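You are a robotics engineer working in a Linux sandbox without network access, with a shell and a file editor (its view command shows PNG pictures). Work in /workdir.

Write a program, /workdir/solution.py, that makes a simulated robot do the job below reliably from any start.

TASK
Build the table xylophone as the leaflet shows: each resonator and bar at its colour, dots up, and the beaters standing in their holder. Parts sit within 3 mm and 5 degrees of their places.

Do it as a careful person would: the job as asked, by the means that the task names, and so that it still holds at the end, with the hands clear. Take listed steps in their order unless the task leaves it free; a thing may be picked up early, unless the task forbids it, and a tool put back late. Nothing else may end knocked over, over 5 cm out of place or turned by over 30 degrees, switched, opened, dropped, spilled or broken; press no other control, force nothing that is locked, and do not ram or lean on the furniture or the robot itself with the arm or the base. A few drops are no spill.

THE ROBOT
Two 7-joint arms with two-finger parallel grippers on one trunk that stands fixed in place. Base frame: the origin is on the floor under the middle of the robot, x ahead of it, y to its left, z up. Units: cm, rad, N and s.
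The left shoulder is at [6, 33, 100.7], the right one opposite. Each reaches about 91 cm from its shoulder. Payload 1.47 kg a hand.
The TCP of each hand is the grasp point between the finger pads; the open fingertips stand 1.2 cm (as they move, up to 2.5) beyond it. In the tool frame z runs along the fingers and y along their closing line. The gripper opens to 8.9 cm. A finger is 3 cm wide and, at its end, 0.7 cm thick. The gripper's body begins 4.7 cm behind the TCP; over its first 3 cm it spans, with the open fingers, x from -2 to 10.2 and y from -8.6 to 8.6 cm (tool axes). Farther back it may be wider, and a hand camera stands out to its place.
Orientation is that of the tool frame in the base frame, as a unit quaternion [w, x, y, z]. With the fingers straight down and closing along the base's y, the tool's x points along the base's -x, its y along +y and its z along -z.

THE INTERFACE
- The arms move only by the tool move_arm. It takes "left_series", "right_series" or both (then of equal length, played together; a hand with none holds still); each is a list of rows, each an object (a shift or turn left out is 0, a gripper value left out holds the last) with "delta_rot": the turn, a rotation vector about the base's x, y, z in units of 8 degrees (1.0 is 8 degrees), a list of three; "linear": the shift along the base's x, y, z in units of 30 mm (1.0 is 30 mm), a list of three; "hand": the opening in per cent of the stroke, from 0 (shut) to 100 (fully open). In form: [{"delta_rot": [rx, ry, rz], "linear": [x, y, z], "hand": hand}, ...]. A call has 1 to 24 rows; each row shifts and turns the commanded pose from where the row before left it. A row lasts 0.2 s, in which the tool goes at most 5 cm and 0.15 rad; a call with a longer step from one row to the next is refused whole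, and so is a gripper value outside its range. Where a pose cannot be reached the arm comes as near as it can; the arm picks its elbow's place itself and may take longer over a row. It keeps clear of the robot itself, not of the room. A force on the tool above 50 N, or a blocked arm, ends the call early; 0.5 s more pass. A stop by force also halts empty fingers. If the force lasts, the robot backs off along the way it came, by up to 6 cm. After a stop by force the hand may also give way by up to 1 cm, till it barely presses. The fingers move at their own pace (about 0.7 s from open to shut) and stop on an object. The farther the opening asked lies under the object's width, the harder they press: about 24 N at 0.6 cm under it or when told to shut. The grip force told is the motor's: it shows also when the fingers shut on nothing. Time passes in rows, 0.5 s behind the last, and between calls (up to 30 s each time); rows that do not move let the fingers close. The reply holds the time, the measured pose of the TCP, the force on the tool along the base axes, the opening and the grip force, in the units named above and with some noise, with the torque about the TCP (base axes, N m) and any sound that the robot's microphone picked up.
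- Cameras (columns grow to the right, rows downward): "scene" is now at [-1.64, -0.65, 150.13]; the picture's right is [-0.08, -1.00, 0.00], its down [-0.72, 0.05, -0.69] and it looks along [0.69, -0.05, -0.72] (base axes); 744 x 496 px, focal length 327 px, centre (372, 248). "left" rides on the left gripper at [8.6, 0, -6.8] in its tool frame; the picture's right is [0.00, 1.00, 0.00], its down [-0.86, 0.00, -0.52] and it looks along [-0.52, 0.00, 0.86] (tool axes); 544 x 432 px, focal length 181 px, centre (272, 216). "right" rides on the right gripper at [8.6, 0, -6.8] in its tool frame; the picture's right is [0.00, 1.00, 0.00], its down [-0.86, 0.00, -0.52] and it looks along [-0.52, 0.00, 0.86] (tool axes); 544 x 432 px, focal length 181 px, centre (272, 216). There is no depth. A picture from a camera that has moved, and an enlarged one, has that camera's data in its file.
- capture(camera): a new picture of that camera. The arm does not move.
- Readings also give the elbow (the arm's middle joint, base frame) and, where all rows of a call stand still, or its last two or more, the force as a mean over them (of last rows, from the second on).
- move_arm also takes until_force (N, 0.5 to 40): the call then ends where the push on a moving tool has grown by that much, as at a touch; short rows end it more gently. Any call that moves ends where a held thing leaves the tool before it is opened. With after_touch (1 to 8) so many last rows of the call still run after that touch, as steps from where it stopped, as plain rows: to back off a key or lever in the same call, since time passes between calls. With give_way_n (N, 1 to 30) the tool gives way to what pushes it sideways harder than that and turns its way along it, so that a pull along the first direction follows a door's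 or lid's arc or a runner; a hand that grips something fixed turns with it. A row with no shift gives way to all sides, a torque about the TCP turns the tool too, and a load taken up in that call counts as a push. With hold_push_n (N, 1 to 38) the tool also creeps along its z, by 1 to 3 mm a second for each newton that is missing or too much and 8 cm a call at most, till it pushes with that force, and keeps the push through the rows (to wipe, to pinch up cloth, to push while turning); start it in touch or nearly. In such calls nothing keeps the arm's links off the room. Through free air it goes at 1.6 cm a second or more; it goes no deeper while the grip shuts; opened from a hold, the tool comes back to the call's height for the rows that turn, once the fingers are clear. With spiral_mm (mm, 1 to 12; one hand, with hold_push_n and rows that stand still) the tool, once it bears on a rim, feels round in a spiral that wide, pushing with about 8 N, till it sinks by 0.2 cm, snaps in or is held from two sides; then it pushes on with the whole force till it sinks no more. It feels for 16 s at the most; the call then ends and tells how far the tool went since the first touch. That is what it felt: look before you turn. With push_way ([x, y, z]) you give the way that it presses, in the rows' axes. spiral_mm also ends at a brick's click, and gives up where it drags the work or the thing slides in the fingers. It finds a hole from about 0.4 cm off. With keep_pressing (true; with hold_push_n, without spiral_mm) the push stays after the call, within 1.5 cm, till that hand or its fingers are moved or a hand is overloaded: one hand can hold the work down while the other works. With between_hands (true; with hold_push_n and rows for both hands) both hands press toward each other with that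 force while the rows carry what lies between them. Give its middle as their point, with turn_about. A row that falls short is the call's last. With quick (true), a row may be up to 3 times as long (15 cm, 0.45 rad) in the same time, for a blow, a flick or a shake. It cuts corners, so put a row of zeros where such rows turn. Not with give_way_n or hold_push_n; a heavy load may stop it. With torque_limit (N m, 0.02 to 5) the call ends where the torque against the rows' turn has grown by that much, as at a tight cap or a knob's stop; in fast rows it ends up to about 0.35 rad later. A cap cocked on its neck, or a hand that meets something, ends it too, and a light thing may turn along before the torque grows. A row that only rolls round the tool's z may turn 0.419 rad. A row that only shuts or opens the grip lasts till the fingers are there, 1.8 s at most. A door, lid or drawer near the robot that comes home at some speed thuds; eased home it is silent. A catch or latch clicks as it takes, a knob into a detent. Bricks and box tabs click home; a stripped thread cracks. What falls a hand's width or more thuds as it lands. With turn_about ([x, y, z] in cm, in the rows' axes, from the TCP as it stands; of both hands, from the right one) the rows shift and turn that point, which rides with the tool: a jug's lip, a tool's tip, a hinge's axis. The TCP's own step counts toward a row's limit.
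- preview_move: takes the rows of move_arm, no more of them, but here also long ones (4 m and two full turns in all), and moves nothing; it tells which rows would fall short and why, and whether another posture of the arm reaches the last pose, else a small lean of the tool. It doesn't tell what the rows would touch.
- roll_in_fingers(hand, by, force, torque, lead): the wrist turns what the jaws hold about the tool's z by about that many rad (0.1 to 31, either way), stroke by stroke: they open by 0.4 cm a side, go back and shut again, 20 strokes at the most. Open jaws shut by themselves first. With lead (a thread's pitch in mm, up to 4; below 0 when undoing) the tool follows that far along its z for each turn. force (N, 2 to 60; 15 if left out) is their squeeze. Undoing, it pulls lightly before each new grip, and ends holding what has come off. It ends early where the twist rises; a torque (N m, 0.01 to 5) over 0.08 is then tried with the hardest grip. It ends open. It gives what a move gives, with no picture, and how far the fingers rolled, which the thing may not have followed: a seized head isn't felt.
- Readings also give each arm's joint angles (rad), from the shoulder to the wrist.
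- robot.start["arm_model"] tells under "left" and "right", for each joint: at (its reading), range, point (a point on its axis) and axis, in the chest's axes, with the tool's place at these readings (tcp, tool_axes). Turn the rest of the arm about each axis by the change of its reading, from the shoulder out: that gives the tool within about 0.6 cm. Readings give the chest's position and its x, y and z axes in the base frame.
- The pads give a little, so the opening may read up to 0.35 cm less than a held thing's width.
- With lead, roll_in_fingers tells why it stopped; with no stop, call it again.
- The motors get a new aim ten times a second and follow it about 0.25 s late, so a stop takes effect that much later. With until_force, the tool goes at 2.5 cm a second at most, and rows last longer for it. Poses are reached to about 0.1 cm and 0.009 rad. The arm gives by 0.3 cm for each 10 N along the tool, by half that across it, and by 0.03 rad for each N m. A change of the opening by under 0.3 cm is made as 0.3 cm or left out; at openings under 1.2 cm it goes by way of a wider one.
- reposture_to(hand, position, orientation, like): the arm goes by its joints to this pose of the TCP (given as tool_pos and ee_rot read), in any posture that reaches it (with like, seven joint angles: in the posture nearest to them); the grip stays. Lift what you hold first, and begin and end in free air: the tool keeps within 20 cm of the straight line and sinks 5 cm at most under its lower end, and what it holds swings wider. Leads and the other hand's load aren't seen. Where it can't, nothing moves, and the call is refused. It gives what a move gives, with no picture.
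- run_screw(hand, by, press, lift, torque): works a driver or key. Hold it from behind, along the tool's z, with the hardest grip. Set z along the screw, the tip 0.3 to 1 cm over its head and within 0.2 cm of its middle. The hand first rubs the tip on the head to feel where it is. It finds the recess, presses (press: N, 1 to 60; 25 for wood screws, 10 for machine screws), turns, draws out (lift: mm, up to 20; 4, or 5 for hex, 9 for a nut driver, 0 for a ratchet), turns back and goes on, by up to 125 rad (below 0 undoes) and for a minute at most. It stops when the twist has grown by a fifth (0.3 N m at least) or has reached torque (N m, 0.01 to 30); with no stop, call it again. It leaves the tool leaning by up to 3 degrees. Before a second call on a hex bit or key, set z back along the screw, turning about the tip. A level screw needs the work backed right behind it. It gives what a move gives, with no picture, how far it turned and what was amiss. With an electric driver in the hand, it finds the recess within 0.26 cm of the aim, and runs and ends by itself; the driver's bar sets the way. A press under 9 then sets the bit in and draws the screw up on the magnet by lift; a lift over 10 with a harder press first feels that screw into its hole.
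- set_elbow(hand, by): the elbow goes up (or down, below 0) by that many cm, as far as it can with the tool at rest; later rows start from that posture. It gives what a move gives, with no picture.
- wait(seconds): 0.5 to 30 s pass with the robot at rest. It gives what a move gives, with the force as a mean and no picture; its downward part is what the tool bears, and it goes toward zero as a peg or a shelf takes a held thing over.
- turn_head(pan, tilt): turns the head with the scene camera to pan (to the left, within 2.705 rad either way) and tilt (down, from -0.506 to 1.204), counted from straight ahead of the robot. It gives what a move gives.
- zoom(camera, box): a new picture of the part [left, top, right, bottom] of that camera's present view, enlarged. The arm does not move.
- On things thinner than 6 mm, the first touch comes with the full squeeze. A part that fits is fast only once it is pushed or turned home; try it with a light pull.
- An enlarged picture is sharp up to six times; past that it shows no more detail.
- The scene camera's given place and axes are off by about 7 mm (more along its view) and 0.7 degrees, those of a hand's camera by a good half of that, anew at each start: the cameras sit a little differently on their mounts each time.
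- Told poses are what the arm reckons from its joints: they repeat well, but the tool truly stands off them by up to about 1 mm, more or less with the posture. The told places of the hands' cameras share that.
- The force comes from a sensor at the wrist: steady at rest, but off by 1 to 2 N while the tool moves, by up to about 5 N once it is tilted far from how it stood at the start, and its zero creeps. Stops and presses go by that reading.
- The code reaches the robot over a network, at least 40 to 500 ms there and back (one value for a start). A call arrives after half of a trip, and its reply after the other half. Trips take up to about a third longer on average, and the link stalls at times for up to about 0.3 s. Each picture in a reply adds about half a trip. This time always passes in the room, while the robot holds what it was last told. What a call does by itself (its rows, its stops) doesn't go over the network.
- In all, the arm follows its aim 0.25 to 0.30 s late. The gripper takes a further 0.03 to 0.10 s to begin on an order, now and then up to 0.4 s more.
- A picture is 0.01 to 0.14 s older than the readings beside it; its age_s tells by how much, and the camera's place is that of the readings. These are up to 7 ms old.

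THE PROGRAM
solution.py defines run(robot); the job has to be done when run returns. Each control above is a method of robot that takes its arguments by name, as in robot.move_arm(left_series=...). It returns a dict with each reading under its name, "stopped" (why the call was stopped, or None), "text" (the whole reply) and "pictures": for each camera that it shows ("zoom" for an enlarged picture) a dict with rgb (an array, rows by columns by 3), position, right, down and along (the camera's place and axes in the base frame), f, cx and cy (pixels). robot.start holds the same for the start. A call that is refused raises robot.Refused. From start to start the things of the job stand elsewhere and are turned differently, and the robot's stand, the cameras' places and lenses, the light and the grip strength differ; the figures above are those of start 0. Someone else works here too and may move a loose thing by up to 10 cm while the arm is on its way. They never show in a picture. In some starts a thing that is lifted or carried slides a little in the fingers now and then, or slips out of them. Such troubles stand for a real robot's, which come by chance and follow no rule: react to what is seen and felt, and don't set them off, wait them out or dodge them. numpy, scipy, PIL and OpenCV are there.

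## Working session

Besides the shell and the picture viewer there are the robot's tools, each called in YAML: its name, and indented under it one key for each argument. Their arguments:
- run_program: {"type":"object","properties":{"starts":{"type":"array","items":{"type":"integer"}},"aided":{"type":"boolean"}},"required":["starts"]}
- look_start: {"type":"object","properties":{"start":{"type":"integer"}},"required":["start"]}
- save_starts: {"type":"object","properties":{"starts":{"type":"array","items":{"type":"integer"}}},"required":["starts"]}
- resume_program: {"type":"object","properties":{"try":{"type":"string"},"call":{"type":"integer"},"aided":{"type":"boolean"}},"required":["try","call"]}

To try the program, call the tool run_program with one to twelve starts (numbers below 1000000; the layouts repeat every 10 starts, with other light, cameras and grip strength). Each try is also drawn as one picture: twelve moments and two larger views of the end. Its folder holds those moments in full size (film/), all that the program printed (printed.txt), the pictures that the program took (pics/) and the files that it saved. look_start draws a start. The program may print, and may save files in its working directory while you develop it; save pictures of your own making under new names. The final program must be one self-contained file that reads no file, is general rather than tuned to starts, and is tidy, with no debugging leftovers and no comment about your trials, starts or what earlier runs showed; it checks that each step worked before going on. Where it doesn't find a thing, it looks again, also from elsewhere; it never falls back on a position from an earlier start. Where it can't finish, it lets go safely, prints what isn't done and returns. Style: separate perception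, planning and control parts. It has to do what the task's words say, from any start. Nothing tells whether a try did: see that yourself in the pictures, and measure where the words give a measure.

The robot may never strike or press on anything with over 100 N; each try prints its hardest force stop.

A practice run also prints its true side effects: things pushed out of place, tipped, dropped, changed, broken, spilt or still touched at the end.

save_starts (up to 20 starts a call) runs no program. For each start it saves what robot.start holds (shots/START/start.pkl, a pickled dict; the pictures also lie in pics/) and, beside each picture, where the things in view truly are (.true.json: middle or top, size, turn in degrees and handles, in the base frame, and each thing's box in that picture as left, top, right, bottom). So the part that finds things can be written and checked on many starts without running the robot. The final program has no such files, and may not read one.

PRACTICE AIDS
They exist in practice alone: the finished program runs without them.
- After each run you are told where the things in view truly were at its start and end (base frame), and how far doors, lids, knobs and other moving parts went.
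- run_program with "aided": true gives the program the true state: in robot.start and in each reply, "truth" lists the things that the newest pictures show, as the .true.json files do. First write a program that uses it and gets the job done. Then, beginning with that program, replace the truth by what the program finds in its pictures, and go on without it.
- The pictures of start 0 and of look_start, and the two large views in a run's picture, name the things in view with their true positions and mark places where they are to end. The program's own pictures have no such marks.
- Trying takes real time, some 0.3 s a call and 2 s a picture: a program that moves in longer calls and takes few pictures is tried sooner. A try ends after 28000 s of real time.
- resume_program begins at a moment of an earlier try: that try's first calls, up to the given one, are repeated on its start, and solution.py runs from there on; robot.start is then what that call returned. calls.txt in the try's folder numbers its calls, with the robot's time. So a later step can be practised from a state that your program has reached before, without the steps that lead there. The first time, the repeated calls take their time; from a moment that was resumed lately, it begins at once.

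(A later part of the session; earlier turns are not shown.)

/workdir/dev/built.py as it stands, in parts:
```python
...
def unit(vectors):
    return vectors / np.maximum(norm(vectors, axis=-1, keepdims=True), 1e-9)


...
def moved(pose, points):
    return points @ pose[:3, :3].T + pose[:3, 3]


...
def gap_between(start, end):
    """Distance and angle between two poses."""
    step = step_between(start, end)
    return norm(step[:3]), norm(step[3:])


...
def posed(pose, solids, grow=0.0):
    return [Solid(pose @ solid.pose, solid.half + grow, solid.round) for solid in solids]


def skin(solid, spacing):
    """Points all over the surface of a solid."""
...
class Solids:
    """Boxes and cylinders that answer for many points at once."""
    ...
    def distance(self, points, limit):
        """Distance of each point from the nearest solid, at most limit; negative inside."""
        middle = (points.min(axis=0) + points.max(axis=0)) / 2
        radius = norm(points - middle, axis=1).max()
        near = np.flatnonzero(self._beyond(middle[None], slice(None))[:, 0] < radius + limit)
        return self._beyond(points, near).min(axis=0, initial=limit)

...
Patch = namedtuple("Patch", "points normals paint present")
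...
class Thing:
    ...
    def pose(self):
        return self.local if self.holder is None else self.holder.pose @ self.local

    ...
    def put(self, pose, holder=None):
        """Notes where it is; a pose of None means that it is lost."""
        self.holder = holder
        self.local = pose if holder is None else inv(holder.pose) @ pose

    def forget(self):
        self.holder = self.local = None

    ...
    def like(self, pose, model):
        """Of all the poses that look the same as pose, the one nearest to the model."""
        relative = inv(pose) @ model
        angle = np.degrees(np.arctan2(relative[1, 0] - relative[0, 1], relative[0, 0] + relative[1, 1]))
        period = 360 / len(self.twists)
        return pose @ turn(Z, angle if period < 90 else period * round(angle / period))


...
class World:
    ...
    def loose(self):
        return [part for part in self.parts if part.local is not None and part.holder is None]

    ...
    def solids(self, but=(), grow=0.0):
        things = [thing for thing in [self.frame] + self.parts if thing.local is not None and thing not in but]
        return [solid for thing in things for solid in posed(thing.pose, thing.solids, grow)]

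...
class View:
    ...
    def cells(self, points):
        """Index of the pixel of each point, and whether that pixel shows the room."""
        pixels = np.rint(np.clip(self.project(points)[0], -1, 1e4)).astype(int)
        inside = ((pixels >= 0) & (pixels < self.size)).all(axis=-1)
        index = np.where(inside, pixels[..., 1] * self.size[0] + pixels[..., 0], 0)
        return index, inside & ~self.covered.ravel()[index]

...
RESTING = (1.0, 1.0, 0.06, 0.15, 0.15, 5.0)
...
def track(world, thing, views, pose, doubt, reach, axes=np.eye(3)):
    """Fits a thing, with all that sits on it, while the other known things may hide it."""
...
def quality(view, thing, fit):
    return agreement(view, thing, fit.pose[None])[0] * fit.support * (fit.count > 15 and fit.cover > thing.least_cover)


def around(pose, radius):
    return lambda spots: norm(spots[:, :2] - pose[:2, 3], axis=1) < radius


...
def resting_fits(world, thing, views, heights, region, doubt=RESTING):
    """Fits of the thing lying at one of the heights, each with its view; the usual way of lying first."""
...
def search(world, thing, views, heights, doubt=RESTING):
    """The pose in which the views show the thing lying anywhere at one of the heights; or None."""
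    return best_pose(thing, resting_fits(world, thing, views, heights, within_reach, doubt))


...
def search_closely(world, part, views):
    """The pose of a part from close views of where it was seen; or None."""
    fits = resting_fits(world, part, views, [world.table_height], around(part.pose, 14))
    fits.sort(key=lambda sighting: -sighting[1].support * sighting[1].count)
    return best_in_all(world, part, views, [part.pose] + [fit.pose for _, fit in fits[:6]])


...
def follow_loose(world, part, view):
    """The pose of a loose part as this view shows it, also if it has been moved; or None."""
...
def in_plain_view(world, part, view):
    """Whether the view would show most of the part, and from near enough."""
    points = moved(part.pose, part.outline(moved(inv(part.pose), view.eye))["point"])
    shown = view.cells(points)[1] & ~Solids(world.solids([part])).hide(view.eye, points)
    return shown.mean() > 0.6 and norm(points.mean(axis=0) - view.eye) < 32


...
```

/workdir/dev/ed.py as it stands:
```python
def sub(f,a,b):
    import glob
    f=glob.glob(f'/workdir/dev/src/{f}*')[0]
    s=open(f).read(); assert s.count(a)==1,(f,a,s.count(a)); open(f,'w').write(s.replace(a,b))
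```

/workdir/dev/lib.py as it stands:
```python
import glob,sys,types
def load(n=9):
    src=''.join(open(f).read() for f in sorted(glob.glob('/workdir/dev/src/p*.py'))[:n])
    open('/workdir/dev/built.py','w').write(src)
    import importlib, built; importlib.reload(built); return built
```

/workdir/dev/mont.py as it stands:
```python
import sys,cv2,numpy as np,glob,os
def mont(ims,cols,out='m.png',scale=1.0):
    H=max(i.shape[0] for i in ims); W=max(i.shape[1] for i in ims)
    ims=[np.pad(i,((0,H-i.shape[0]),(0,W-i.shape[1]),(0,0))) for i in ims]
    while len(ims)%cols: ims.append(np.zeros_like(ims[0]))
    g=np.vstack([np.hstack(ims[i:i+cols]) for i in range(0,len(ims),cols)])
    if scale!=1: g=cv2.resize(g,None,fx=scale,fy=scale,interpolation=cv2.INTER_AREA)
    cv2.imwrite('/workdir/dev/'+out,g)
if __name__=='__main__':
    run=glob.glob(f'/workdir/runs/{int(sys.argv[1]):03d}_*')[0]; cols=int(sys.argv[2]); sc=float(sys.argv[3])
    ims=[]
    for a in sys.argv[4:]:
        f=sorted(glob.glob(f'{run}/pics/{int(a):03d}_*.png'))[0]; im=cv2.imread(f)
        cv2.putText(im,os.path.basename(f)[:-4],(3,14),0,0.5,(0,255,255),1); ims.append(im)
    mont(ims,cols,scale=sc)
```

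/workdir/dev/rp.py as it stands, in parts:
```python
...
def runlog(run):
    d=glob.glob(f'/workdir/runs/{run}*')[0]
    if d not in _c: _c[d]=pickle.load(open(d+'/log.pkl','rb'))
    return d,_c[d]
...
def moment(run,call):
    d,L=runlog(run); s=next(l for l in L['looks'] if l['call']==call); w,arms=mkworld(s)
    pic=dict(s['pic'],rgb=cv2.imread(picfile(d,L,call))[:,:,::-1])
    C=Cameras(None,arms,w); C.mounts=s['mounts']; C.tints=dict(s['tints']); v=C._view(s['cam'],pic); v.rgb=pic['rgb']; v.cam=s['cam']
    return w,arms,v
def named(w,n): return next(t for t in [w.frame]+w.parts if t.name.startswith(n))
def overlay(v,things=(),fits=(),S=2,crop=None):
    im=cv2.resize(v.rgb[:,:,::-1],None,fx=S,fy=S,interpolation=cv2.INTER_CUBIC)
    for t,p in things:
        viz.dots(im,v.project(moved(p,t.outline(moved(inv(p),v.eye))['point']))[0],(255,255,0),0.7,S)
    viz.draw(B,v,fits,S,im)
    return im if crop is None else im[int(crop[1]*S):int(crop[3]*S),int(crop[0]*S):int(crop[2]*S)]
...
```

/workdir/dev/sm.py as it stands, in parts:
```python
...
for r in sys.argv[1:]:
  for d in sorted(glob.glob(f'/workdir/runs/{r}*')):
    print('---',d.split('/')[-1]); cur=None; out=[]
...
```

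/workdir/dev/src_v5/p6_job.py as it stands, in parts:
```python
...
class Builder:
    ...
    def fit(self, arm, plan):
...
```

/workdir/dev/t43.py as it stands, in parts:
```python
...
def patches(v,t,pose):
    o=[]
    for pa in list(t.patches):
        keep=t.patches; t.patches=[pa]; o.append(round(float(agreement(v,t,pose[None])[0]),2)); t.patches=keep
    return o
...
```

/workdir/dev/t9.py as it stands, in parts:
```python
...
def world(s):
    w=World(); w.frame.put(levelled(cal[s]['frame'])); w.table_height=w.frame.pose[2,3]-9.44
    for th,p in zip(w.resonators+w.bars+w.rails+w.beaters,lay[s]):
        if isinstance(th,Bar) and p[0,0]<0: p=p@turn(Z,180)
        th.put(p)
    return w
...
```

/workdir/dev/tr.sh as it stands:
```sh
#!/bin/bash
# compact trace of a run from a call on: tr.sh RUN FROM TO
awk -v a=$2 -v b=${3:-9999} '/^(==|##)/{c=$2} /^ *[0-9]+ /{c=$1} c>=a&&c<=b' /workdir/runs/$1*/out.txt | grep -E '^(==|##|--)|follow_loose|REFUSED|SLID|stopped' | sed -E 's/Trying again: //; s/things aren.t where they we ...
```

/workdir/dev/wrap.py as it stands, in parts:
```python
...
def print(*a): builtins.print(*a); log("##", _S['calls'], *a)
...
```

```bash
cd /workdir/dev; python3 sm.py 025 | sed -E 's/[0-9]+ DROPPED [a-z]+ [a-z]+ \[[^]]*\] [0-9]+ dropped\./DROP/g' | cut -c1-900; ./tr.sh 025_start37 0 260 | tail -50
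```

```text
--- 025_start31
250:bt1<S | 270:bt2>S | 332:yellowB< DROP | 417:blueB< x2 slid[ 0.09 0.01 -0.16 -0.02 4.62 -0.24] | 448:purpleB< DROP | 475:purpleB< x1 slid[ 0.07 0.03 -0.07 -0.01 2.24 -0.18] | 504:pinkB> x6 slid[ 0.09 0.05 -0.08 -0. 2.97 -0.14] | 563:bt1> slid[-0.01 -0.22 0.04 0.17 0.09 -0. ] | 589:bt2> 619 The xylophone is built.
--- 025_start34
243:bt1<S | 264:bt2>S | 284:redB< DROP | 351:greenB> DROP | 379:greenB> DROP | 406:greenB> DROP | 433:greenB>S DROP | 460:greenB>S DROP | 487:greenB>S DROP | 514:greenB>S DROP | 541:greenB<S x1 slid[ 0.03 0.09 0.2 0.02 0.02 -0.04] | 582:orangeB> slid[-0.05 -0.05 0.21 0.02 0.55 -0.06] | 716:bt2> 748 The xylophone is built.
--- 025_start35
240:bt1<S REF | 261:bt2>S | 281:redB< DROP | 309:redB< DROP | 395:greenB> DROP | 423:greenB>S DROP | 450:greenB> DROP | 477:greenB>S DROP | 504:greenB>S DROP REF | 532:greenB>S DROP | 559:greenB>S x1 | 681:bt1> slid[-0.01 -0.21 -0.01 0.3 -0.33 0. ] | 706:bt2> slid[ 0.52 -0.09 -0.83 -0.08 1.75 0. ] 736 The xylophone is built.
--- 025_start37
27:redR< REF | 70:yellowR> SLIP@82 z94.67 | 157:blueR< 162 things aren't where they were. | 176:blueR< 180 things aren't where they were. | 194:blueR< 198 things aren't where they were. | 212:blueR<S 216 things aren't where they were. | 230:blueR<S x1 | 352:bt1<S | 372:bt2>S | 392:redB< DROP | 420:redB< DROP | 472:orangeB> DROP | 493:orangeB> DROP | 573:tealB> DROP | 600:tealB> DROP | 627:tealB> DROP | 654:tealB>S x1 | 671:tealB> DROP | 781:bt1> x1 | 817:bt2> 847 The xylophone is built.
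== 27 red res left c0.3/0.0 pick [ 57.4 -32.1 83.8] az-45.2 p50.0 o5.0 place [77.9 17.7 86.6] az-20.3 p49.9
 REFUSED reposture_to was refused: it found no way there; nothing moved
 fl red res [ 0.2 0.0 -0.0 -0. 0. 0. ] s1.0 n101
 fl red res [-0.0 0.0 -0.0 0. -0. -0. ] s1.0 n101
== 48 orange res left c0.5/0.0 pick [54.7 33.2 82.9] az-11.7 p50.0 o5.0 place [77.9 13.6 87.3] az-19.9 p49.9
 fl orange res [-0.1 0.1 -0.0 -0. 0. 0. ] s0.9 n99
 fl orange res [ 0.0 -0.0 -0.0 0. 0. -0. ] s0.9 n99
== 70 yellow res right c0.4/0.0 pick [ 54. -44.4 82.1] az-5.7 p50.0 o5.0 place [78.1 8.6 86.4] az40.1 p50.0
 fl yellow res [-0.1 -0.1 -0.0 -0. 0. 0. ] s1.0 n101
 fl yellow res [-0. -0.0 -0.0 0. 0. 0. ] s0.9 n97
 82 t141 move r n24 [ 54. -44.3 94.6] az-5.6 p50.1 w2.4 F[-0.7, 0.2, -0.4] STOP left the
## 82 the right arm didn't get through: STOP left the
-- 96 exam yellow res [ 53.7 -43.5 80.6] z[0. 0. 1.] -> [ 53.8 -43.5 80.5] z[0. 0. 1.] 1s
== 96 yellow res right c0.4/0.0 pick [ 53.0 -43.5 82.0] az1.8 p50.0 o5.0 place [77.9 8.4 86.6] az39.9 p49.9
 fl yellow res [-0.0 -0.1 -0.0 0. 0. -0. ] s1.0 n101
 fl yellow res [-0.0 -0.0 -0. -0. 0. -0. ] s0.9 n99
== 115 green res left c0.5/0.0 pick [55.9 45.4 81.7] az1.1 p50.0 o5.0 place [78.1 5.3 86.6] az-40.2 p49.9
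 fl green res [ 0.1 0.1 -0.0 -0. -0. 0. ] s0.9 n93
 fl green res [ 0. -0.0 -0.0 0. -0. -0. ] s0.9 n100
== 137 teal res right c0.3/0.0 pick [ 59.9 -25.2 81.0] az20.2 p50.0 o5.0 place [78.0 0.2 86.5 ] az40.2 p50.0
 fl teal res [-0.0 -0.1 -0.0 -0. 0. 0. ] s0.9 n100
 fl teal res [ 0.0 0. -0.0 -0. -0. 0. ] s1.0 n101
== 157 blue res left c0.5/0.0 pick [57.2 39.0 80.4] az-2.1 p50.0 o5.0 place [78.1 -3.0 86.6 ] az-40.1 p49.9
 fl blue res [-0.1 0.0 -0.0 -0. -0. 0. ] s0.9 n98
## 162 MOVED.
-- 176 exam pink res [57.8 22.9 78.1] z[0. 0. 1.] -> [57.6 23.0 78.3] z[0. 0. 1.] 1s
== 176 blue res left c0.5/0.0 pick [57.1 39.2 80.4] az-9.8 p50.0 o5.0 place [78.0 -2.9 86.6] az-50.3 p49.9
 fl blue res [-0.0 0.0 -0.0 0. -0. 0. ] s0.9 n98
## 180 MOVED.
-- 194 exam pink res [57.8 22.9 78.1] z[0. 0. 1.] -> [57.6 23.0 78.3] z[0. 0. 1.] 1s
== 194 blue res left c0.5/0.0 pick [57.1 38.9 80.4] az13.3 p50.0 o5.0 place [77.9 -3.0 86.6] az-40.3 p49.9
 fl blue res [ 0.0 0.0 -0.0 -0. -0. 0. ] s0.9 n98
## 198 MOVED.
-- 212 exam pink res [57.8 22.9 78.1] z[0. 0. 1.] -> [57.6 23.0 78.3] z[0. 0. 1.] 1s
== 212 blue res left c0.3/0.0 STAGE pick [57.2 39.4 80.4] az-16.9 p50.0 o5.0 place [ 56.8 -29.4 80.5] az-40.0 p50.0
 fl blue res [-0.1 -0.0 -0.0 0. -0. 0. ] s1.0 n101
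## 216 MOVED.
-- 230 exam pink res [57.8 22.9 78.1] z[0. 0. 1.] -> [57.6 23.0 78.3] z[0. 0. 1.] 1s
== 230 blue res left c0.3/0.0 STAGE pick [57.0 39.0 80.4] az-0.1 p50.0 o5.0 place [ 57.0 -29.2 80.5] az-60.0 p50.0
 fl blue res [ 0.0 0.0 -0. 0. -0. 0. ] s1.0 n101
 fl blue res [ 0.0 0.0 -0.0 0. 0. -0. ] s1.0 n101
 245 t403 move l n13 [ 57.0 -29.2 80.3] az-60.4 p50.6 w3.3 F[-0.3, -0.4, 0.6] G STOP force
 fl blue res [-0.0 -0.0 0.0 -0. -0. -0. ] s1.0 n101
== 248 blue res right c0.4/0.0 pick [ 56.6 -30.2 80.4] az10.3 p50.0 o5.0 place [77.9 -4.1 86.6] az39.9 p49.9
 fl blue res [-0.0 -0.2 -0.0 0. 0. 0. ] s0.9 n97
 fl blue res [-0.0 0.0 -0.0 -0. -0. -0. ] s1.0 n101
```

```bash
cd /workdir/dev; awk '/^== 442/{f=1} f&&n++<60' ../runs/024_start32/out.txt | cut -c1-150
```

```text
== 442 cpu44 pink resonator right c0.3/0.0  pick [56.05 24.72 79.59] az36.0 p50.0 r-0.0 o5.0 place [ 76.49 -12.28  86.49] az36.7 p50.0 r-0.1
 443 t805 move r n11 [ 60.1   -8.15 106.17] az37.7 p50.3 r-1.0 w4.96 F[0.2, -0.1, 0.2]   
 444 t808 repo r n0 [ 56.09  24.71 106.11] az35.9 p50.1 r-0.1 w4.96 F[0.1, 0.0, 0.4]   
 445 t811 move r n8 [55.92 24.75 88.59] az35.9 p49.9 r-0.0 w4.96 F[0.0, -0.1, 0.3]   
 446 look right
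       follow_loose pink resonator [-0.14 -0.01  0.   -0.    0.    0.  ] s0.79 n80
 447 t813 move r n6 [55.87 24.73 82.09] az35.9 p49.9 r-0.0 w4.96 F[0.1, 0.0, 0.4]   
 448 look right
       follow_loose pink resonator [ 0.03 -0.03  0.03  0.    0.    0.  ] s1.00 n101
 449 t815 move r n2 [55.87 24.73 82.1 ] az35.9 p49.9 r-0.0 w4.96 F[0.1, -0.1, 0.5]   
 450 t818 move r n8 [55.85 24.7  79.63] az35.9 p49.9 r-0.0 w4.96 F[0.2, 0.0, 0.5] G  
 451 t819 move r n1 [55.87 24.69 79.66] az35.9 p49.9 r-0.0 w3.36 F[0.1, -0.1, 0.4]   
 452 t820 move r n3 [55.88 24.74 81.66] az35.9 p49.9 r-0.0 w3.36 F[0.1, 0.0, 0.0]   
 453 t825 move r n20 [ 76.36 -12.35  90.28] az36.9 p49.8 r-0.1 w3.31 F[-0.1, -0.2, 0.4]   
 454 look right
       follow_held pink resonator [-0.06 -0.12 -0.06 -0.01  0.01  0.  ] s0.54 n45
       SLID [-0.06 -0.06 -0.62 -0.   -2.39 -0.  ]
       follow_frame frame [ 0.05 -0.02 -0.02  0.05  0.01  0.02] s0.78 n813
 455 t828 move r n2 [ 76.5  -12.22  90.14] az36.6 p47.3 r0.2 w3.31 F[0.1, -0.3, 0.3]   
 456 t829 move r n2 [ 76.62 -12.16  90.11] az36.6 p47.3 r0.2 w3.31 F[0.0, -0.2, 0.3]   
 457 t831 move r n16 [ 76.67 -12.13  89.53] az36.8 p47.3 r0.1 w3.31 F[0.2, 0.3, 1.1] G stopped in row 7 (right hand): the force on the tool changed by
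 458 look right
       follow_held pink resonator [-0.02 -0.03 -0.01  0.02 -0.03  0.  ] s0.82 n69
 459 t833 move r n2 [ 76.63 -12.18  90.45] az36.6 p47.3 r0.2 w3.31 F[0.1, 0.0, 0.0]   
 460 look right
       follow_held pink resonator [-0.05  0.02 -0.01  0.02 -0.03  0.  ] s0.75 n63
       follow_frame frame [-0.04  0.01 -0.03  0.04  0.03 -0.02] s0.78 n827
 461 t835 move r n2 [ 76.42 -12.27  90.15] az37.0 p47.6 r-0.2 w3.31 F[0.1, -0.1, 0.1]   
 462 t836 move r n2 [ 76.52 -12.24  90.13] az37.0 p47.6 r-0.2 w3.31 F[0.1, -0.1, 0.3]   
 463 t838 move r n16 [ 76.56 -12.17  89.53] az37.1 p47.6 r-0.4 w3.31 F[0.4, 0.4, 0.9] G stopped in row 7 (right hand): the force on the tool changed b
 464 look right
       follow_held pink resonator [-0.   -0.05 -0.01  0.02 -0.03 -0.  ] s0.76 n64
 465 t840 move r n2 [ 76.56 -12.23  90.45] az37.0 p47.6 r-0.2 w3.31 F[0.1, -0.1, 0.0]   
 466 look right
       follow_held pink resonator [-0.04  0.01 -0.01  0.03 -0.03 -0.  ] s0.76 n64
       follow_frame frame [ 0.01 -0.   -0.04  0.03  0.07  0.02] s0.80 n844
 467 t842 move r n2 [ 76.54 -12.09  90.15] az36.6 p47.3 r0.2 w3.31 F[0.2, 0.0, 0.2]   
 468 t843 move r n2 [ 76.65 -12.02  90.15] az36.6 p47.3 r0.2 w3.31 F[0.2, 0.0, 0.2]   
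 469 t845 move r n16 [ 76.69 -11.99  89.5 ] az36.7 p47.4 r0.1 w3.31 F[1.0, 0.6, 1.1] G stopped in row 8 (right hand): the force on the tool changed by
 470 look right
       follow_held pink resonator [-0.03 -0.03  0.    0.02 -0.02  0.  ] s0.75 n64
 471 t847 move r n2 [ 76.66 -12.01  90.39] az36.6 p47.3 r0.2 w3.31 F[0.3, -0.1, 0.2]   
 472 look right
       follow_held pink resonator [-0.03  0.01 -0.    0.02 -0.02  0.  ] s0.76 n64
       follow_frame frame [ 0.   -0.   -0.03  0.08  0.03 -0.01] s0.81 n841
 473 t849 move r n2 [ 76.66 -12.29  90.08] az36.6 p47.3 r0.2 w3.31 F[0.2, -0.1, 0.3]   
 474 t851 move r n16 [ 76.72 -12.23  89.54] az36.6 p47.5 r0.3 w3.31 F[0.3, 0.7, 1.0] G stopped in row 7 (right hand): the force on the tool changed by
 475 look right
       follow_held pink resonator [-0.04 -0.05 -0.01  0.02 -0.02  0.  ] s0.79 n66
 476 t853 move r n2 [ 76.66 -12.35  90.36] az36.9 p47.1 r-0.1 w3.31 F[0.2, -0.1, 0.2]   
 477 look right
       follow_held pink resonator [-0.02 -0.01 -0.02  0.02 -0.03 -0.  ] s0.80 n67
       follow_frame frame [ 0.01 -0.   -0.05  0.07  0.05 -0.02] s0.79 n845
 478 t855 move r n2 [ 76.7  -12.27  90.13] az37.2 p47.4 r-0.4 w3.31 F[0.3, 0.0, 0.3]   
 479 t856 move r n2 [ 76.79 -12.17  90.13] az37.2 p47.4 r-0.4 w3.31 F[0.1, -0.1, 0.3]   
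 480 t858 move r n16 [ 76.77 -12.07  89.44] az37.3 p47.6 r-0.4 w3.31 F[0.7, 1.0, 1.4] G stopped in row 7 (right hand): the force on the tool changed b
 481 look right
       follow_held pink resonator [-0.04 -0.03 -0.02  0.01 -0.02 -0.  ] s0.79 n66
 482 t860 move r n2 [ 76.82 -12.15  90.44] az37.3 p47.1 r-0.7 w3.31 F[0.2, -0.2, 0.3]   
 483 look right
```

```bash
cd /workdir/dev; export OMP_NUM_THREADS=1; cat zv.py; cat t43.py; python3 zv.py 4 50 024_start32:454:pink\ r 024_start32:460:pink\ r 025_start37:162:pink\ r 025_start37:180:pink\ r; python3 t43.py 025_start37:162:pink\ r 025_start37:180:pink\ r;  python3 - <<'E'
from rp import *
d,L=runlog('024_start32')
for c in (448,454,460):
    l=next(l for l in L['looks'] if l['call']==c); w,a,v=moment('024_start32',c)
    print(c,[t for t in l['truth'] if 'pink res' in str(t)], moved(named(w,'pink r').pose,np.array([0,0,-2.0])))
E
```

```text
# zv.py COLS HALF RUN:call:name ...  crop about a part; its believed outline (cyan) and the marks of a RESTING fit (green in / red out)
from rp import *
ims=[]; H=int(sys.argv[2])
for x in sys.argv[3:]:
    r,c,n=x.split(':'); w,a,v=moment(r,int(c)); t=named(w,n)
    if t.local is None:
        d,L=runlog(r); nx=next(s for s in sorted(L['looks']+list(L['states'].values())+[L['end']],key=lambda l:l['call']) if s['call']>=int(c) and s['things'][1+w.parts.index(t)][0] is not None); t.put(nx['things'][1+w.parts.index(t)][0])
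    f=track(w,t,[v],t.pose,RESTING,.6); p=v.project(moved(t.pose,skin(t.solids[0],9)).mean(axis=0))[0]; x0,y0=np.clip(p,H,v.size-H).astype(int); S=300/(2*H)
    im=cv2.resize(v.rgb[y0-H:y0+H,x0-H:x0+H,::-1],(300,300),interpolation=cv2.INTER_CUBIC); im=(255*(im/255)**0.8).astype(np.uint8)
    def dots(P,col):
        for q in (P-(x0-H,y0-H)+.5)*S: cv2.circle(im,tuple(np.int32(q)),1,col,-1)
    dots(v.project(moved(f.pose,t.outline(moved(inv(f.pose),v.eye))['point']))[0],(255,255,0)); m=f.marks[0]
    if len(m.points): e,no,_=misfit(m,f.pose); dots(m.pixels[abs(e)<2*no],(0,255,0)); dots(m.pixels[abs(e)>=2*no],(0,0,255))
    cv2.putText(im,f"{c} s{f.support:.2f} a{agreement(v,t,f.pose[None])[0]:.2f}",(3,14),0,0.5,(0,255,255),1); ims.append(im)
mont(ims,int(sys.argv[1]))
from rp import *
def patches(v,t,pose):
    o=[]
    for pa in list(t.patches):
        keep=t.patches; t.patches=[pa]; o.append(round(float(agreement(v,t,pose[None])[0]),2)); t.patches=keep
    return o
if __name__=='__main__':
  for x in sys.argv[1:]:
    r,c,n=x.split(':'); w,a,v=moment(r,int(c)); part=named(w,n)
    for t in [part]+[o for o in w.loose() if o is not part and in_plain_view(w,o,v)]:
        f=track(w,t,[v],t.pose,RESTING,.6); p=follow_loose(w,t,v)
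        print(c,t.name,f"s{f.support:.2f} n{f.count} q{quality(v,t,f):.2f}",patches(v,t,f.pose),None if p is None else step_between(t.pose,t.like(p,t.pose)))
162 pink resonator s0.78 n85 q0.48 [1.03, 1.03, 1.03, 1.03, 0.78, 0.71, 0.05, 0.0] [  2.27 -11.71  -2.19   4.77  82.4   -0.01]
162 blue resonator s0.97 n98 q1.00 [1.03, 1.03, 0.0, 0.0, 1.03, 0.0, 0.0, 0.0] [-0.12  0.09 -0.01 -0.   -0.    0.  ]
162 yellow bar s0.98 n209 q1.01 [1.03, 1.03, 0.0, 0.0, 0.0, 0.0] [ 0.07 -0.07 -0.01  0.    0.01  0.08]
162 blue bar s1.00 n200 q1.03 [1.03, 1.03, 0.0, 0.0, 0.0, 0.0] [-0.09  0.25 -0.02  0.01  0.03  0.36]
162 purple bar s1.00 n196 q1.03 [1.03, 1.03, 0.0, 0.0, 1.03, 0.0] [ 0.04 -0.02 -0.01  0.01  0.    0.15]
180 pink resonator s0.75 n82 q0.51 [1.03, 1.03, 1.03, 1.03, 0.8, 0.84, 0.08, 0.0] [  2.39 -11.27  -2.38   5.32  82.36  -0.01]
180 blue resonator s0.97 n98 q1.00 [1.03, 1.03, 0.0, 0.0, 1.03, 0.0, 0.0, 0.0] [-0.01  0.03 -0.01  0.   -0.    0.  ]
180 yellow bar s0.98 n211 q1.01 [1.03, 1.03, 0.0, 0.0, 0.0, 0.0] [ 0.01 -0.02 -0.04  0.02  0.03  0.16]
180 blue bar s0.98 n195 q1.01 [1.03, 1.03, 0.0, 0.0, 0.0, 0.0] [-0.18  0.31 -0.05  0.01  0.06  0.39]
180 purple bar s0.99 n194 q1.02 [1.03, 1.03, 0.0, 0.0, 1.03, 0.0] [ 0.   -0.01 -0.06  0.01  0.03  0.13]
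448 [] [56.6  25.21 76.08]
454 [] [ 77.07 -11.81  86.73]
460 [] [ 77.24 -11.83  86.25]
```

View /workdir/dev/m.png

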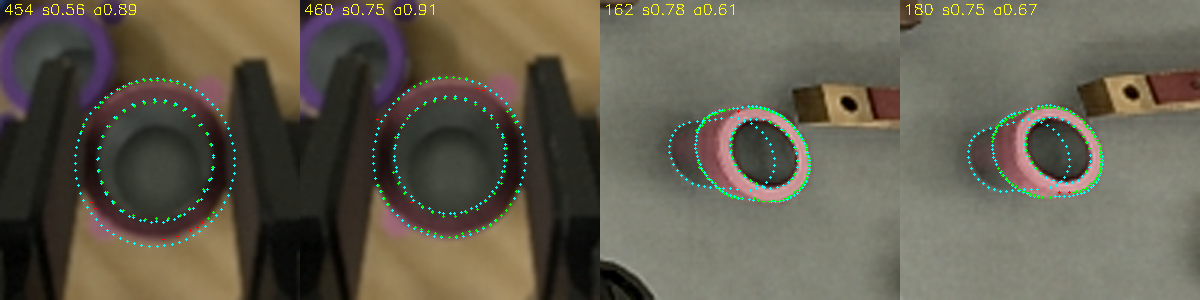

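```bash
cd /workdir/dev; export OMP_NUM_THREADS=1; python3 - <<'E'
from rp import *
from t43 import patches
ims=[]
for c in (162,180):
    w,a,v=moment('025_start37',c); t=named(w,'pink r')
    fits=resting_fits(w,t,[v],[w.table_height],around(t.pose,14))
    for _,f in fits: print(c,f.pose[:3,3],f.pose[:3,2],f"s{f.support:.2f} cov{f.cover:.2f} n{f.count} q{quality(v,t,f):.2f}",patches(v,t,f.pose))
    p=follow_loose(w,t,v); ims.append(overlay(v,[(t,p)],S=2.5,crop=(300,120,544,330)))
    P=moved(t.pose,t.patches[6].points); i,s=v.cells(P); face=((t.patches[6].normals@t.pose[:3,:3].T)*unit(v.eye-P)).sum(1)>.25
    print(cv2.cvtColor(v.image.reshape(-1,3)[i[face]][None],cv2.COLOR_RGB2HSV))
    P=moved(t.pose,t.patches[2].points); i,s=v.cells(P); print(cv2.cvtColor(v.image.reshape(-1,3)[i[face]][None],cv2.COLOR_RGB2HSV)[0,:3])
mont(ims,2)
E
```

```text
162 [57.8  23.06 78.14] [ 0. -0.  1.] s0.76 cov0.76 n83 q0.42 [1.03, 1.03, 1.03, 1.03, 0.78, 0.62, 0.03, 0.0]
162 [58.08 20.19 78.15] [0. 0. 1.] s0.13 cov0.13 n16 q0.00 [0.22, 1.03, 0.57, 0.43, 0.79, 0.68, 0.83, 0.0]
162 [56.42 23.09 78.15] [0. 0. 1.] s0.07 cov0.07 n8 q0.00 [0.3, 0.69, 0.63, 0.43, 0.72, 1.03, 0.67, 0.0]
162 [57.72 23.45 75.97] [ 0.79 -0.6   0.13] s0.33 cov0.33 n25 q0.30 [0.0, 0.0, 0.92, 0.91, 0.71, 1.03, 1.03, 0.0]
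162 [60.06 11.26 75.97] [ 0.99 -0.06  0.13] s0.90 cov0.90 n53 q0.82 [0.0, 0.0, 0.73, 0.81, 1.03, 1.03, 1.03, 0.0]
162 [57.93 21.9  75.97] [-0.99 -0.04  0.13] s0.27 cov0.27 n21 q0.23 [0.0, 0.0, 0.74, 0.89, 0.64, 1.03, 1.03, 0.0]
162 [56.83 24.   75.97] [-0.81  0.57  0.13] s0.14 cov0.14 n15 q0.00 [0.67, 0.45, 0.86, 0.46, 0.8, 0.76, 0.57, 0.0]
162 [58.19 11.23 75.97] [-0.99 -0.03  0.13] s0.40 cov0.40 n23 q0.34 [0.0, 0.0, 0.43, 0.93, 1.03, 1.03, 1.03, 0.0]
162 [59.36 21.89 75.97] [0.98 0.16 0.13] s0.37 cov0.37 n29 q0.25 [0.0, 0.0, 0.75, 0.67, 1.0, 1.03, 0.32, 0.0]
[[[346.54   0.31   0.66]
  [350.07   0.35   0.73]
  [346.61   0.31   0.71]
  [349.14   0.23   0.67]
  [352.84   0.36   0.76]]]
[[348.73   0.44   1.19]
 [348.96   0.47   1.11]
 [347.09   0.48   1.11]]
180 [57.78 23.18 78.14] [ 0. -0.  1.] s0.73 cov0.73 n80 q0.49 [1.03, 1.03, 1.03, 1.03, 0.78, 0.92, 0.07, 0.0]
180 [60.43 22.17 78.15] [ 0. -0.  1.] s0.09 cov0.09 n10 q0.00 [0.22, 1.03, 0.23, 0.23, 0.86, 1.03, 0.83, 0.0]
180 [57.54 23.07 78.14] [-0. -0.  1.] s0.24 cov0.24 n26 q0.17 [0.96, 0.78, 1.03, 1.03, 0.78, 0.73, 0.19, 0.0]
180 [57.88 23.37 75.97] [-0.91 -0.38  0.13] s0.35 cov0.35 n29 q0.29 [0.0, 0.0, 0.71, 0.87, 0.62, 1.03, 1.03, 0.0]
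180 [52.41 10.32 75.97] [-0.84 -0.53  0.13] s0.21 cov0.21 n11 q0.00 [0.0, 0.0, 0.83, 0.53, 0.77, 1.03, 1.03, 1.03]
180 [60.04 11.77 75.96] [ 0.99 -0.06  0.13] s0.78 cov0.78 n43 q0.70 [0.0, 0.0, 0.62, 0.86, 1.03, 1.03, 1.03, 0.0]
180 [59.22 24.79 75.97] [0.95 0.28 0.13] s0.09 cov0.09 n7 q0.00 [0.0, 0.0, 0.6, 0.73, 1.03, 0.96, 0.6, 0.0]
180 [53.58 10.66 75.97] [0.84 0.52 0.13] s0.15 cov0.15 n14 q0.00 [0.12, 1.03, 0.77, 0.71, 1.02, 1.03, 1.03, 0.0]
180 [58.17 11.65 75.97] [-0.99 -0.02  0.13] s0.38 cov0.38 n22 q0.30 [0.0, 0.0, 0.34, 0.84, 1.03, 1.03, 1.03, 0.0]
180 [57.81 21.75 74.16] [-0.  0. -1.] s0.37 cov0.37 n29 q0.19 [0.0, 0.0, 1.03, 1.03, 0.88, 0.97, 0.03, 0.75]
180 [57.18 18.21 74.15] [ 0. -0. -1.] s0.15 cov0.15 n13 q0.00 [0.0, 0.0, 0.36, 0.58, 0.78, 1.03, 1.03, 1.03]
180 [55.7  18.93 74.15] [-0. -0. -1.] s0.09 cov0.09 n7 q0.00 [0.0, 0.0, 0.2, 0.53, 0.91, 1.03, 1.03, 1.03]
180 [57.8  21.73 74.15] [-0.  0. -1.] s0.34 cov0.34 n26 q0.18 [0.0, 0.0, 1.03, 1.03, 0.88, 0.97, 0.03, 0.75]
180 [57.2  18.21 74.15] [ 0. -0. -1.] s0.15 cov0.15 n13 q0.00 [0.0, 0.0, 0.36, 0.58, 0.78, 1.03, 1.03, 1.03]
180 [55.92 18.71 74.15] [-0. -0. -1.] s0.13 cov0.13 n10 q0.00 [0.0, 0.0, 0.36, 0.53, 0.84, 1.03, 1.03, 1.03]
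[[[350.28   0.49   0.79]
  [349.59   0.45   0.84]
  [348.     0.42   0.82]
  [346.66   0.27   0.73]
  [344.02   0.37   1.1 ]]]
[[345.41   0.39   1.45]
 [346.01   0.41   1.32]
 [345.16   0.38   1.6 ]]
```

View /workdir/dev/m.png

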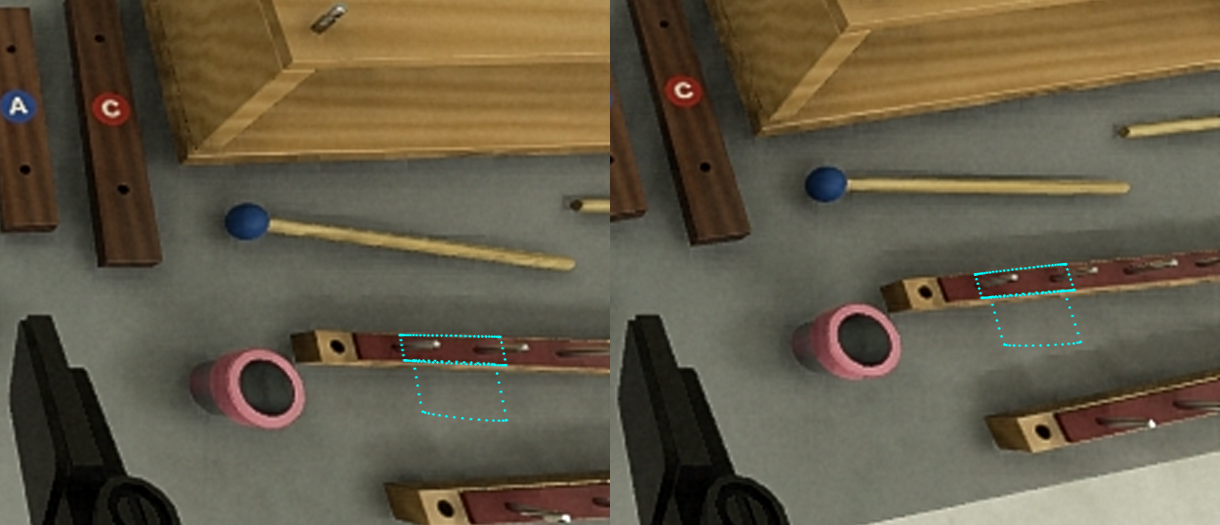

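```bash
cd /workdir/dev; export OMP_NUM_THREADS=1; sed -n 60,155p src/p1_geometry.py; cat t44.py; for s in 32 33 36 37; do echo $s; ./tr.sh 023_start$s 0 | grep -B1 MOVED | grep -E "fl " | head -3;  ./tr.sh 023_start$s 0 | grep MOVED | head -3 | tr '\n' ' '; done
```

```text
    result = turn(step[3:]) @ pose
    result[:3, 3] = pose[:3, 3] + step[:3]
    return result


def turned_about(pose, point):
    """The pose after half a turn about the upright through a point."""
    return shift(*point) @ turn(Z, 180) @ shift(*-point) @ pose


def step_between(start, end):
    """The step that nudges start into end."""
    rotation = Rotation.from_matrix(end[:3, :3] @ start[:3, :3].T)
    return np.r_[end[:3, 3] - start[:3, 3], rotation.as_rotvec(degrees=True)]


def gap_between(start, end):
    """Distance and angle between two poses."""
    step = step_between(start, end)
    return norm(step[:3]), norm(step[3:])


def poses_along(waypoints, length, angle):
    """Poses from the first waypoint to the last, at most a length and an angle apart."""
    poses = [waypoints[0]]
    for start, end in zip(waypoints, waypoints[1:]):
        step = step_between(start, end)
        count = int(np.ceil(max(norm(step[:3]) / length, norm(step[3:]) / angle, 1e-3)))
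        poses += [nudged(start, step * (i + 1) / count) for i in range(count)]
    return poses


Solid = namedtuple("Solid", "pose half round")


def box(xs, ys, zs):
    limits = np.array([xs, ys, zs], float)
    return Solid(shift(*limits.mean(axis=1)), np.ptp(limits, axis=1) / 2, False)


def cylinder(radius, zs, x=0.0, y=0.0):
    return box((x - radius, x + radius), (y - radius, y + radius), zs)._replace(round=True)


def posed(pose, solids, grow=0.0):
    return [Solid(pose @ solid.pose, solid.half + grow, solid.round) for solid in solids]


def skin(solid, spacing):
    """Points all over the surface of a solid."""
    counts = np.ceil(2 * solid.half / spacing).astype(int) + 1
    grid = np.array(list(product(*[np.linspace(-1, 1, count) for count in counts])))
    grid = grid[np.abs(grid).max(axis=1) == 1]
    if solid.round:
        grid[:, :2] = unit(grid[:, :2]) * np.abs(grid[:, :2]).max(axis=1, keepdims=True)
    return moved(solid.pose, grid * solid.half)


class Solids:
    """Boxes and cylinders that answer for many points at once."""

    def __init__(self, solids):
        poses = np.array([solid.pose for solid in solids])
        self.centres, self.axes = poses[:, :3, 3], poses[:, :3, :3]
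        self.halves = np.array([solid.half for solid in solids])
        self.round = np.array([solid.round for solid in solids])

    def _beyond(self, points, which):
        local = np.abs((points[None] - self.centres[which, None]) @ self.axes[which])
        is_round = self.round[which]
        local[is_round, :, 0] = np.hypot(local[is_round, :, 0], local[is_round, :, 1])
        local[is_round, :, 1] = -1e3
        beyond = local - self.halves[which, None]
        return norm(np.maximum(beyond, 0), axis=2) + np.minimum(beyond.max(axis=2), 0)

    def distance(self, points, limit):
        """Distance of each point from the nearest solid, at most limit; negative inside."""
        middle = (points.min(axis=0) + points.max(axis=0)) / 2
        radius = norm(points - middle, axis=1).max()
        near = np.flatnonzero(self._beyond(middle[None], slice(None))[:, 0] < radius + limit)
        return self._beyond(points, near).min(axis=0, initial=limit)

    def hide(self, eye, points):
        """Which points a solid hides from the eye."""
        origin = (eye - self.centres[:, None]) @ self.axes
        ray = (points - eye) @ self.axes + 1e-9
        half = self.halves[:, None]
        middle, width = -origin / ray, np.abs(half / ray)
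        square = (ray[..., :2] ** 2).sum(axis=2)
        nearest = -(origin[..., :2] * ray[..., :2]).sum(axis=2) / square
        chord = nearest ** 2 - ((origin[..., :2] ** 2).sum(axis=2) - half[..., 0] ** 2) / square
        middle[self.round, :, :2] = nearest[self.round, :, None]
        width[self.round, :, :2] = (np.sign(chord) * np.sqrt(np.abs(chord)))[self.round, :, None]
        enter, leave = (middle - width).max(axis=2), (middle + width).min(axis=2)
        return ((enter < leave) & (enter < 1) & (leave > 0)).any(axis=0)

from rp import *
from t43 import patches
def cover(w,t,v,f):
    P=moved(f.pose,t.outline(moved(inv(f.pose),v.eye))['point']); sh=v.cells(P)[1]&~Solids(w.solids([t])+posed(f.pose,t.solids,-0.04)).hide(v.eye,P); return f.count/max(sh.sum(),1)
for x in sys.argv[1:]:
    r,cs,n=x.split(':'); print(x)
    for c in cs.split(','):
      w,a,v=moment(r,int(c)); t=named(w,n); t.forget()
      for i,rest in enumerate(t.rests):
        for sc,pose in guesses(v,t,rest,w.table_height,vacant(w,t,v,within_reach)):
            f=track(w,t,[v],pose,RESTING,.7); q=quality(v,t,f)
            if q>0.3: print(f"  {c} rest{i} {f.pose[:2,3]} z{f.pose[:3,2]} a{sc:.2f} s{f.support:.2f} n{f.count} q{q:.2f} cov{cover(w,t,v,f):.2f}")
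32
 fl yellow res [ 0.2 0.0 -0. 0. -0. -0. ] s0.3 n40
 fl yellow res [ 0.2 0.0 -0. 0. -0. -0. ] s0.3 n37
 fl pink res [-0.0 0.1 0.0 -0.7 0.3 6.3] s0.4 n52
## 30 MOVED. ## 40 MOVED. ## 331 MOVED. 33
 fl blue res [-0.1 0.0 -0.0 -0. -0.0 0. ] s0.5 n58
 fl blue res [-0.1 -0.0 -0.0 -0.0 -0. 0. ] s0.4 n52
 fl yellow res [ 0.0 -0.8 -0.5 -1.9 2.7 -6.8] s0.3 n16
## 71 MOVED. ## 81 MOVED. ## 198 MOVED. 36
 fl yellow res [0. 0. 0. 0. 0. 0.] s0.0 n0
 fl yellow res [0. 0. 0. 0. 0. 0.] s0.0 n0
 fl yellow res [0. 0. 0. 0. 0. 0.] s0.0 n0
## 115 MOVED. ## 125 MOVED. ## 135 MOVED. 37
 fl orange res [ 0.1 0.3 -0.0 -0.0 -0.0 0.4] s0.3 n42
 fl orange res [-0.1 -0.2 -0.0 -0.0 -0.0 -0.8] s0.9 n106
 fl teal res [-0.0 -0.1 -0.0 -0.0 -0. -0. ] s0.5 n59
## 68 MOVED. ## 78 MOVED. ## 127 MOVED. 
```

```bash
cd /workdir/dev; export OMP_NUM_THREADS=1; cat > t47.py <<'E'
# false alarms of watch: t47.py RUN...
from rp import *
import os
from t43 import patches
tot=0; low=0
for r in sys.argv[1:]:
  for d in sorted(glob.glob(f'/workdir/runs/{r}*')):
    run=d.split('/')[-1]; d,L=runlog(run)
    lines=open(d+'/out.txt').read().split('\n'); calls=[]
    for i,l in enumerate(lines):
        if l.startswith('== ') and 'resonator' in l:
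            c=next((int(x.split()[0]) for x in lines[i:i+14] if ' look ' in x),None)
            if c: calls.append(c)
    for c in calls:
        w,a,v=moment(run,c)
        for t in [o for o in w.loose() if isinstance(o,Resonator) and in_plain_view(w,o,v)]:
            f=track(w,t,[v],t.pose,RESTING,.6); q=quality(v,t,f); tot+=1
            if q>0.55: continue
            low+=1; p=follow_loose(w,t,v); g=None if p is None else gap_between(t.like(p,t.pose),t.pose)
            if q>0.3 or g is not None: print(run,c,t.name[:6],f"z{t.pose[2,2]:.1f} s{f.support:.2f} q{q:.2f}",patches(v,t,f.pose)[4:7],None if g is None else np.round(g,1))
print(tot,low)
E
(python3 t47.py 021 > o1.txt &  python3 t47.py 024 025 > o2.txt; wait); cat o1.txt o2.txt; ./tr.sh 023_start32 290 345 | head -12;  python3 - <<'E'
from rp import *
d,L=runlog('024_start32'); l=next(l for l in L['looks'] if l['call']==448); print(str(l['truth'])[:600])
E
```

```text
021_start30 112 green  z0.1 s0.33 q0.11 [0.74, 0.7, 1.03] [1.3 0.5]
021_start33 98 pink r z1.0 s0.88 q0.53 [0.84, 1.03, 0.03] [0.1 0. ]
021_start34 134 pink r z1.0 s0.63 q0.47 [0.86, 0.58, 0.58] [0.1 0. ]
021_start37 51 pink r z1.0 s0.73 q0.41 [0.9, 0.58, 0.03] None
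021_start37 139 pink r z1.0 s0.82 q0.53 [0.78, 0.89, 0.06] [10.7 82.5]
021_start39 30 yellow z1.0 s0.57 q0.46 [0.84, 1.03, 0.59] [0.3 0. ]
153 7
024_start32 91 purple z1.0 s0.53 q0.31 [0.88, 1.03, 1.03] None
024_start32 107 purple z1.0 s0.60 q0.36 [0.88, 1.03, 1.03] None
024_start32 193 blue r z1.0 s0.60 q0.45 [0.69, 1.03, 0.96] [0.2 0. ]
024_start32 288 purple z1.0 s0.53 q0.31 [0.7, 1.03, 1.03] None
024_start32 307 purple z1.0 s0.60 q0.52 [0.92, 1.03, 1.03] [0.2 0. ]
024_start32 326 purple z1.0 s0.54 q0.46 [0.84, 1.03, 1.03] [0. 0.]
024_start32 393 pink r z1.0 s0.79 q0.54 [0.74, 0.8, 0.14] [0.2 0. ]
024_start33 135 purple z1.0 s0.56 q0.34 [0.78, 1.03, 1.03] None
024_start33 159 orange z0.1 s0.63 q0.51 [0.98, 0.71, 1.03] [0.2 3.3]
024_start33 159 pink r z1.0 s0.90 q0.54 [0.78, 1.03, 0.03] [0.1 0. ]
024_start33 208 pink r z1.0 s0.89 q0.53 [0.81, 1.03, 0.03] [0.2 0. ]
025_start34 30 purple z1.0 s0.97 q0.53 [1.03, 1.03, 0.03] [0.2 0. ]
025_start34 137 pink r z1.0 s0.66 q0.49 [0.86, 0.58, 0.58] [0. 0.]
025_start35 139 pink r z1.0 s0.87 q0.53 [0.84, 1.03, 0.03] [0.1 0. ]
025_start37 52 pink r z1.0 s0.75 q0.42 [0.88, 0.58, 0.03] None
025_start37 162 pink r z1.0 s0.78 q0.48 [0.78, 0.71, 0.05] [12.1 82.5]
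025_start37 180 pink r z1.0 s0.75 q0.51 [0.8, 0.84, 0.08] [11.8 82.5]
025_start37 198 pink r z1.0 s0.80 q0.53 [0.78, 0.78, 0.09] [11.3 82.5]
025_start37 216 pink r z1.0 s0.82 q0.49 [0.78, 1.01, 0.03] [12.9 82.5]
206 20
== 304 purple res right c0.8/0.2 pick [ 78.9 -13.3 88.1] az5.9 p22.1 r-9.7 o5.0 place [76.6 -8.1 86.3] az36.7 p58.0
 fl purple res [ 0.0 -0.0 -0.0 1.1 -0.7 -1.1] s0.9 n105
 fl purple res [-0.0 0.0 -0.0 0.5 -0.3 -0.5 ] s0.9 n98
== 326 pink res left c1.9/0.3 pick [56.6 20.1 77.4] az150.6 p16.6 o5.0 place [ 76.3 -10.6 86.4] az-53.4 p65.9
 fl pink res [-0.0 0.1 0.0 -0.7 0.3 6.3] s0.4 n52
## 331 MOVED.
== 338 pink res left c1.2/0.2 pick [53.0 21.7 77.2] az-17.9 p24.6 o5.0 place [ 76.4 -10.8 86.4] az-53.4 p57.9
 fl pink res [-0.1 0. -0.0 0.2 -0.0 1.9] s0.8 n102
 fl pin rail 1 [-0.2 0.2 -0.0 0.0 0.0 0.2] s0.5 n149
## 341 MOVED.
[{'name': 'xylophone frame', 'centre': [77.9, 1.1, 79.4], 'size': [42.4, 15.6, 10.7], 'yaw': -93.0, 'tilt': 0, 'foot_top_z': [74.0, 84.7]}, {'name': 'pin rail', 'centre': [51.7, -1.2, 76.0], 'size': [36.8, 1.6, 4.1], 'yaw': -91.0, 'tilt': 0, 'foot_top_z': [74.0, 78.1]}, {'name': 'pin rail', 'centre': [60.6, 1.9, 76.0], 'size': [36.8, 1.6, 4.1], 'yaw': -92.0, 'tilt': 0, 'foot_top_z': [74.0, 78.1]}, {'name': 'red resonator', 'centre': [78.8, 17.6, 80.7], 'size': [3.5, 3.3, 8.2], 'yaw': 117.0, 'tilt': 0, 'foot_top_z': [76.6, 84.8]}, {'name': 'red dot bar', 'centre': [73.2, 26.9, 74.7], 'size': [3
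```

```bash
cd /workdir/dev; export OMP_NUM_THREADS=1; PYTHONPATH=. python3 - <<'E'
from ed import sub
sub('p2',"""                        Patch(self.TUBE * out - (self.COLLAR + 0.9) * Z, out, self.colour, False),
""","")
sub('p3','''def quality(view, thing, fit):''','''def overlaps(world, thing, pose):
    """Whether the thing would be inside one of the loose parts."""
    others = [solid for part in world.loose() if part is not thing for solid in posed(part.pose, part.solids)]
    core = np.concatenate([skin(solid, 1.0) for solid in posed(pose, thing.solids[:2], -0.35)])
    return bool(others) and Solids(others).distance(core, 1.0).min() < -0.15


def quality(view, thing, fit):''')
sub('p3','''            found += [(view, track(world, thing, [view], pose, doubt, 0.7)) for pose in poses]
''','''            fits = [track(world, thing, [view], pose, doubt, 0.7) for pose in poses]
            found += [(view, fit) for fit in fits if not overlaps(world, thing, fit.pose)]
''')
E
cat > t48.py <<'E'
# re-run the scene search and close search of each exam; compare with what the run went on with
from rp import *
for r in sys.argv[1:]:
  for d in sorted(glob.glob(f'/workdir/runs/{r}*')):
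    run=d.split('/')[-1]; d,L=runlog(run); looks=L['looks']
    for c,n in L['exams']:
        cv=[l['call'] for l in looks if l['call']<=c and l['cam']!='scene' and l['pic']['f']>300][-2:]
        sc=[l['call'] for l in looks if l['call']<=c and l['cam']=='scene' and l['pic']['f']>500][-3:]
        nx=min((s for s in looks+list(L['states'].values())+[L['end']] if s['call']>c or s['call']==c and 'cam' not in s),key=lambda s:s['call'])
        w=moment(run,cv[-1])[0]; t=named(w,n); ref=nx['things'][1+w.parts.index(t)][0]
        if ref is None: print(run,c,n,'no ref'); continue
        def g(p): return None if p is None else np.round(gap_between(t.like(p,ref),ref),1)
        t.forget(); a=search(w,t,[moment(run,x)[2] for x in sc],[w.table_height]); t.put(ref if a is None else a)
        b=search_closely(w,t,[moment(run,x)[2] for x in cv]); ga,gb=g(a),g(b)
        if ga is None or gb is None or ga[1]>8 or ga[0]>1 or gb[0]>.3 or gb[1]>3: print(run,c,n,f"z{ref[2,2]:.2f}",ga,gb)
    print(run,len(L['exams']))
E
(python3 t48.py 024 > o1.txt &  python3 t48.py 025 > o2.txt; wait); cat o1.txt o2.txt; python3 t44.py 023_start32:330,341:pink\ r
```

```text
024_start30 192 red resonator z0.05 [  1.4 174.2] [0. 0.]
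024_start30 10
024_start32 284 teal resonator z0.47 [ 2.  23.4] [0.  0.4]
024_start32 6
024_start33 8
024_start36 8
025_start31 2
025_start34 8
025_start35 423 green bar z-0.00 [  1.4 179.9] [0. 0.]
025_start35 8
025_start37 11
023_start32:330,341:pink rTraceback (most recent call last):
  File "/workdir/dev/t44.py", line 8, in <module>
    w,a,v=moment(r,int(c)); t=named(w,n); t.forget()
          ~~~~~~^^^^^^^^^^
  File "/workdir/dev/rp.py", line 23, in moment
    d,L=runlog(run); s=next(l for l in L['looks'] if l['call']==call); w,arms=mkworld(s)
                       ~~~~^^^^^^^^^^^^^^^^^^^^^^^^^^^^^^^^^^^^^^^^^^
StopIteration
```

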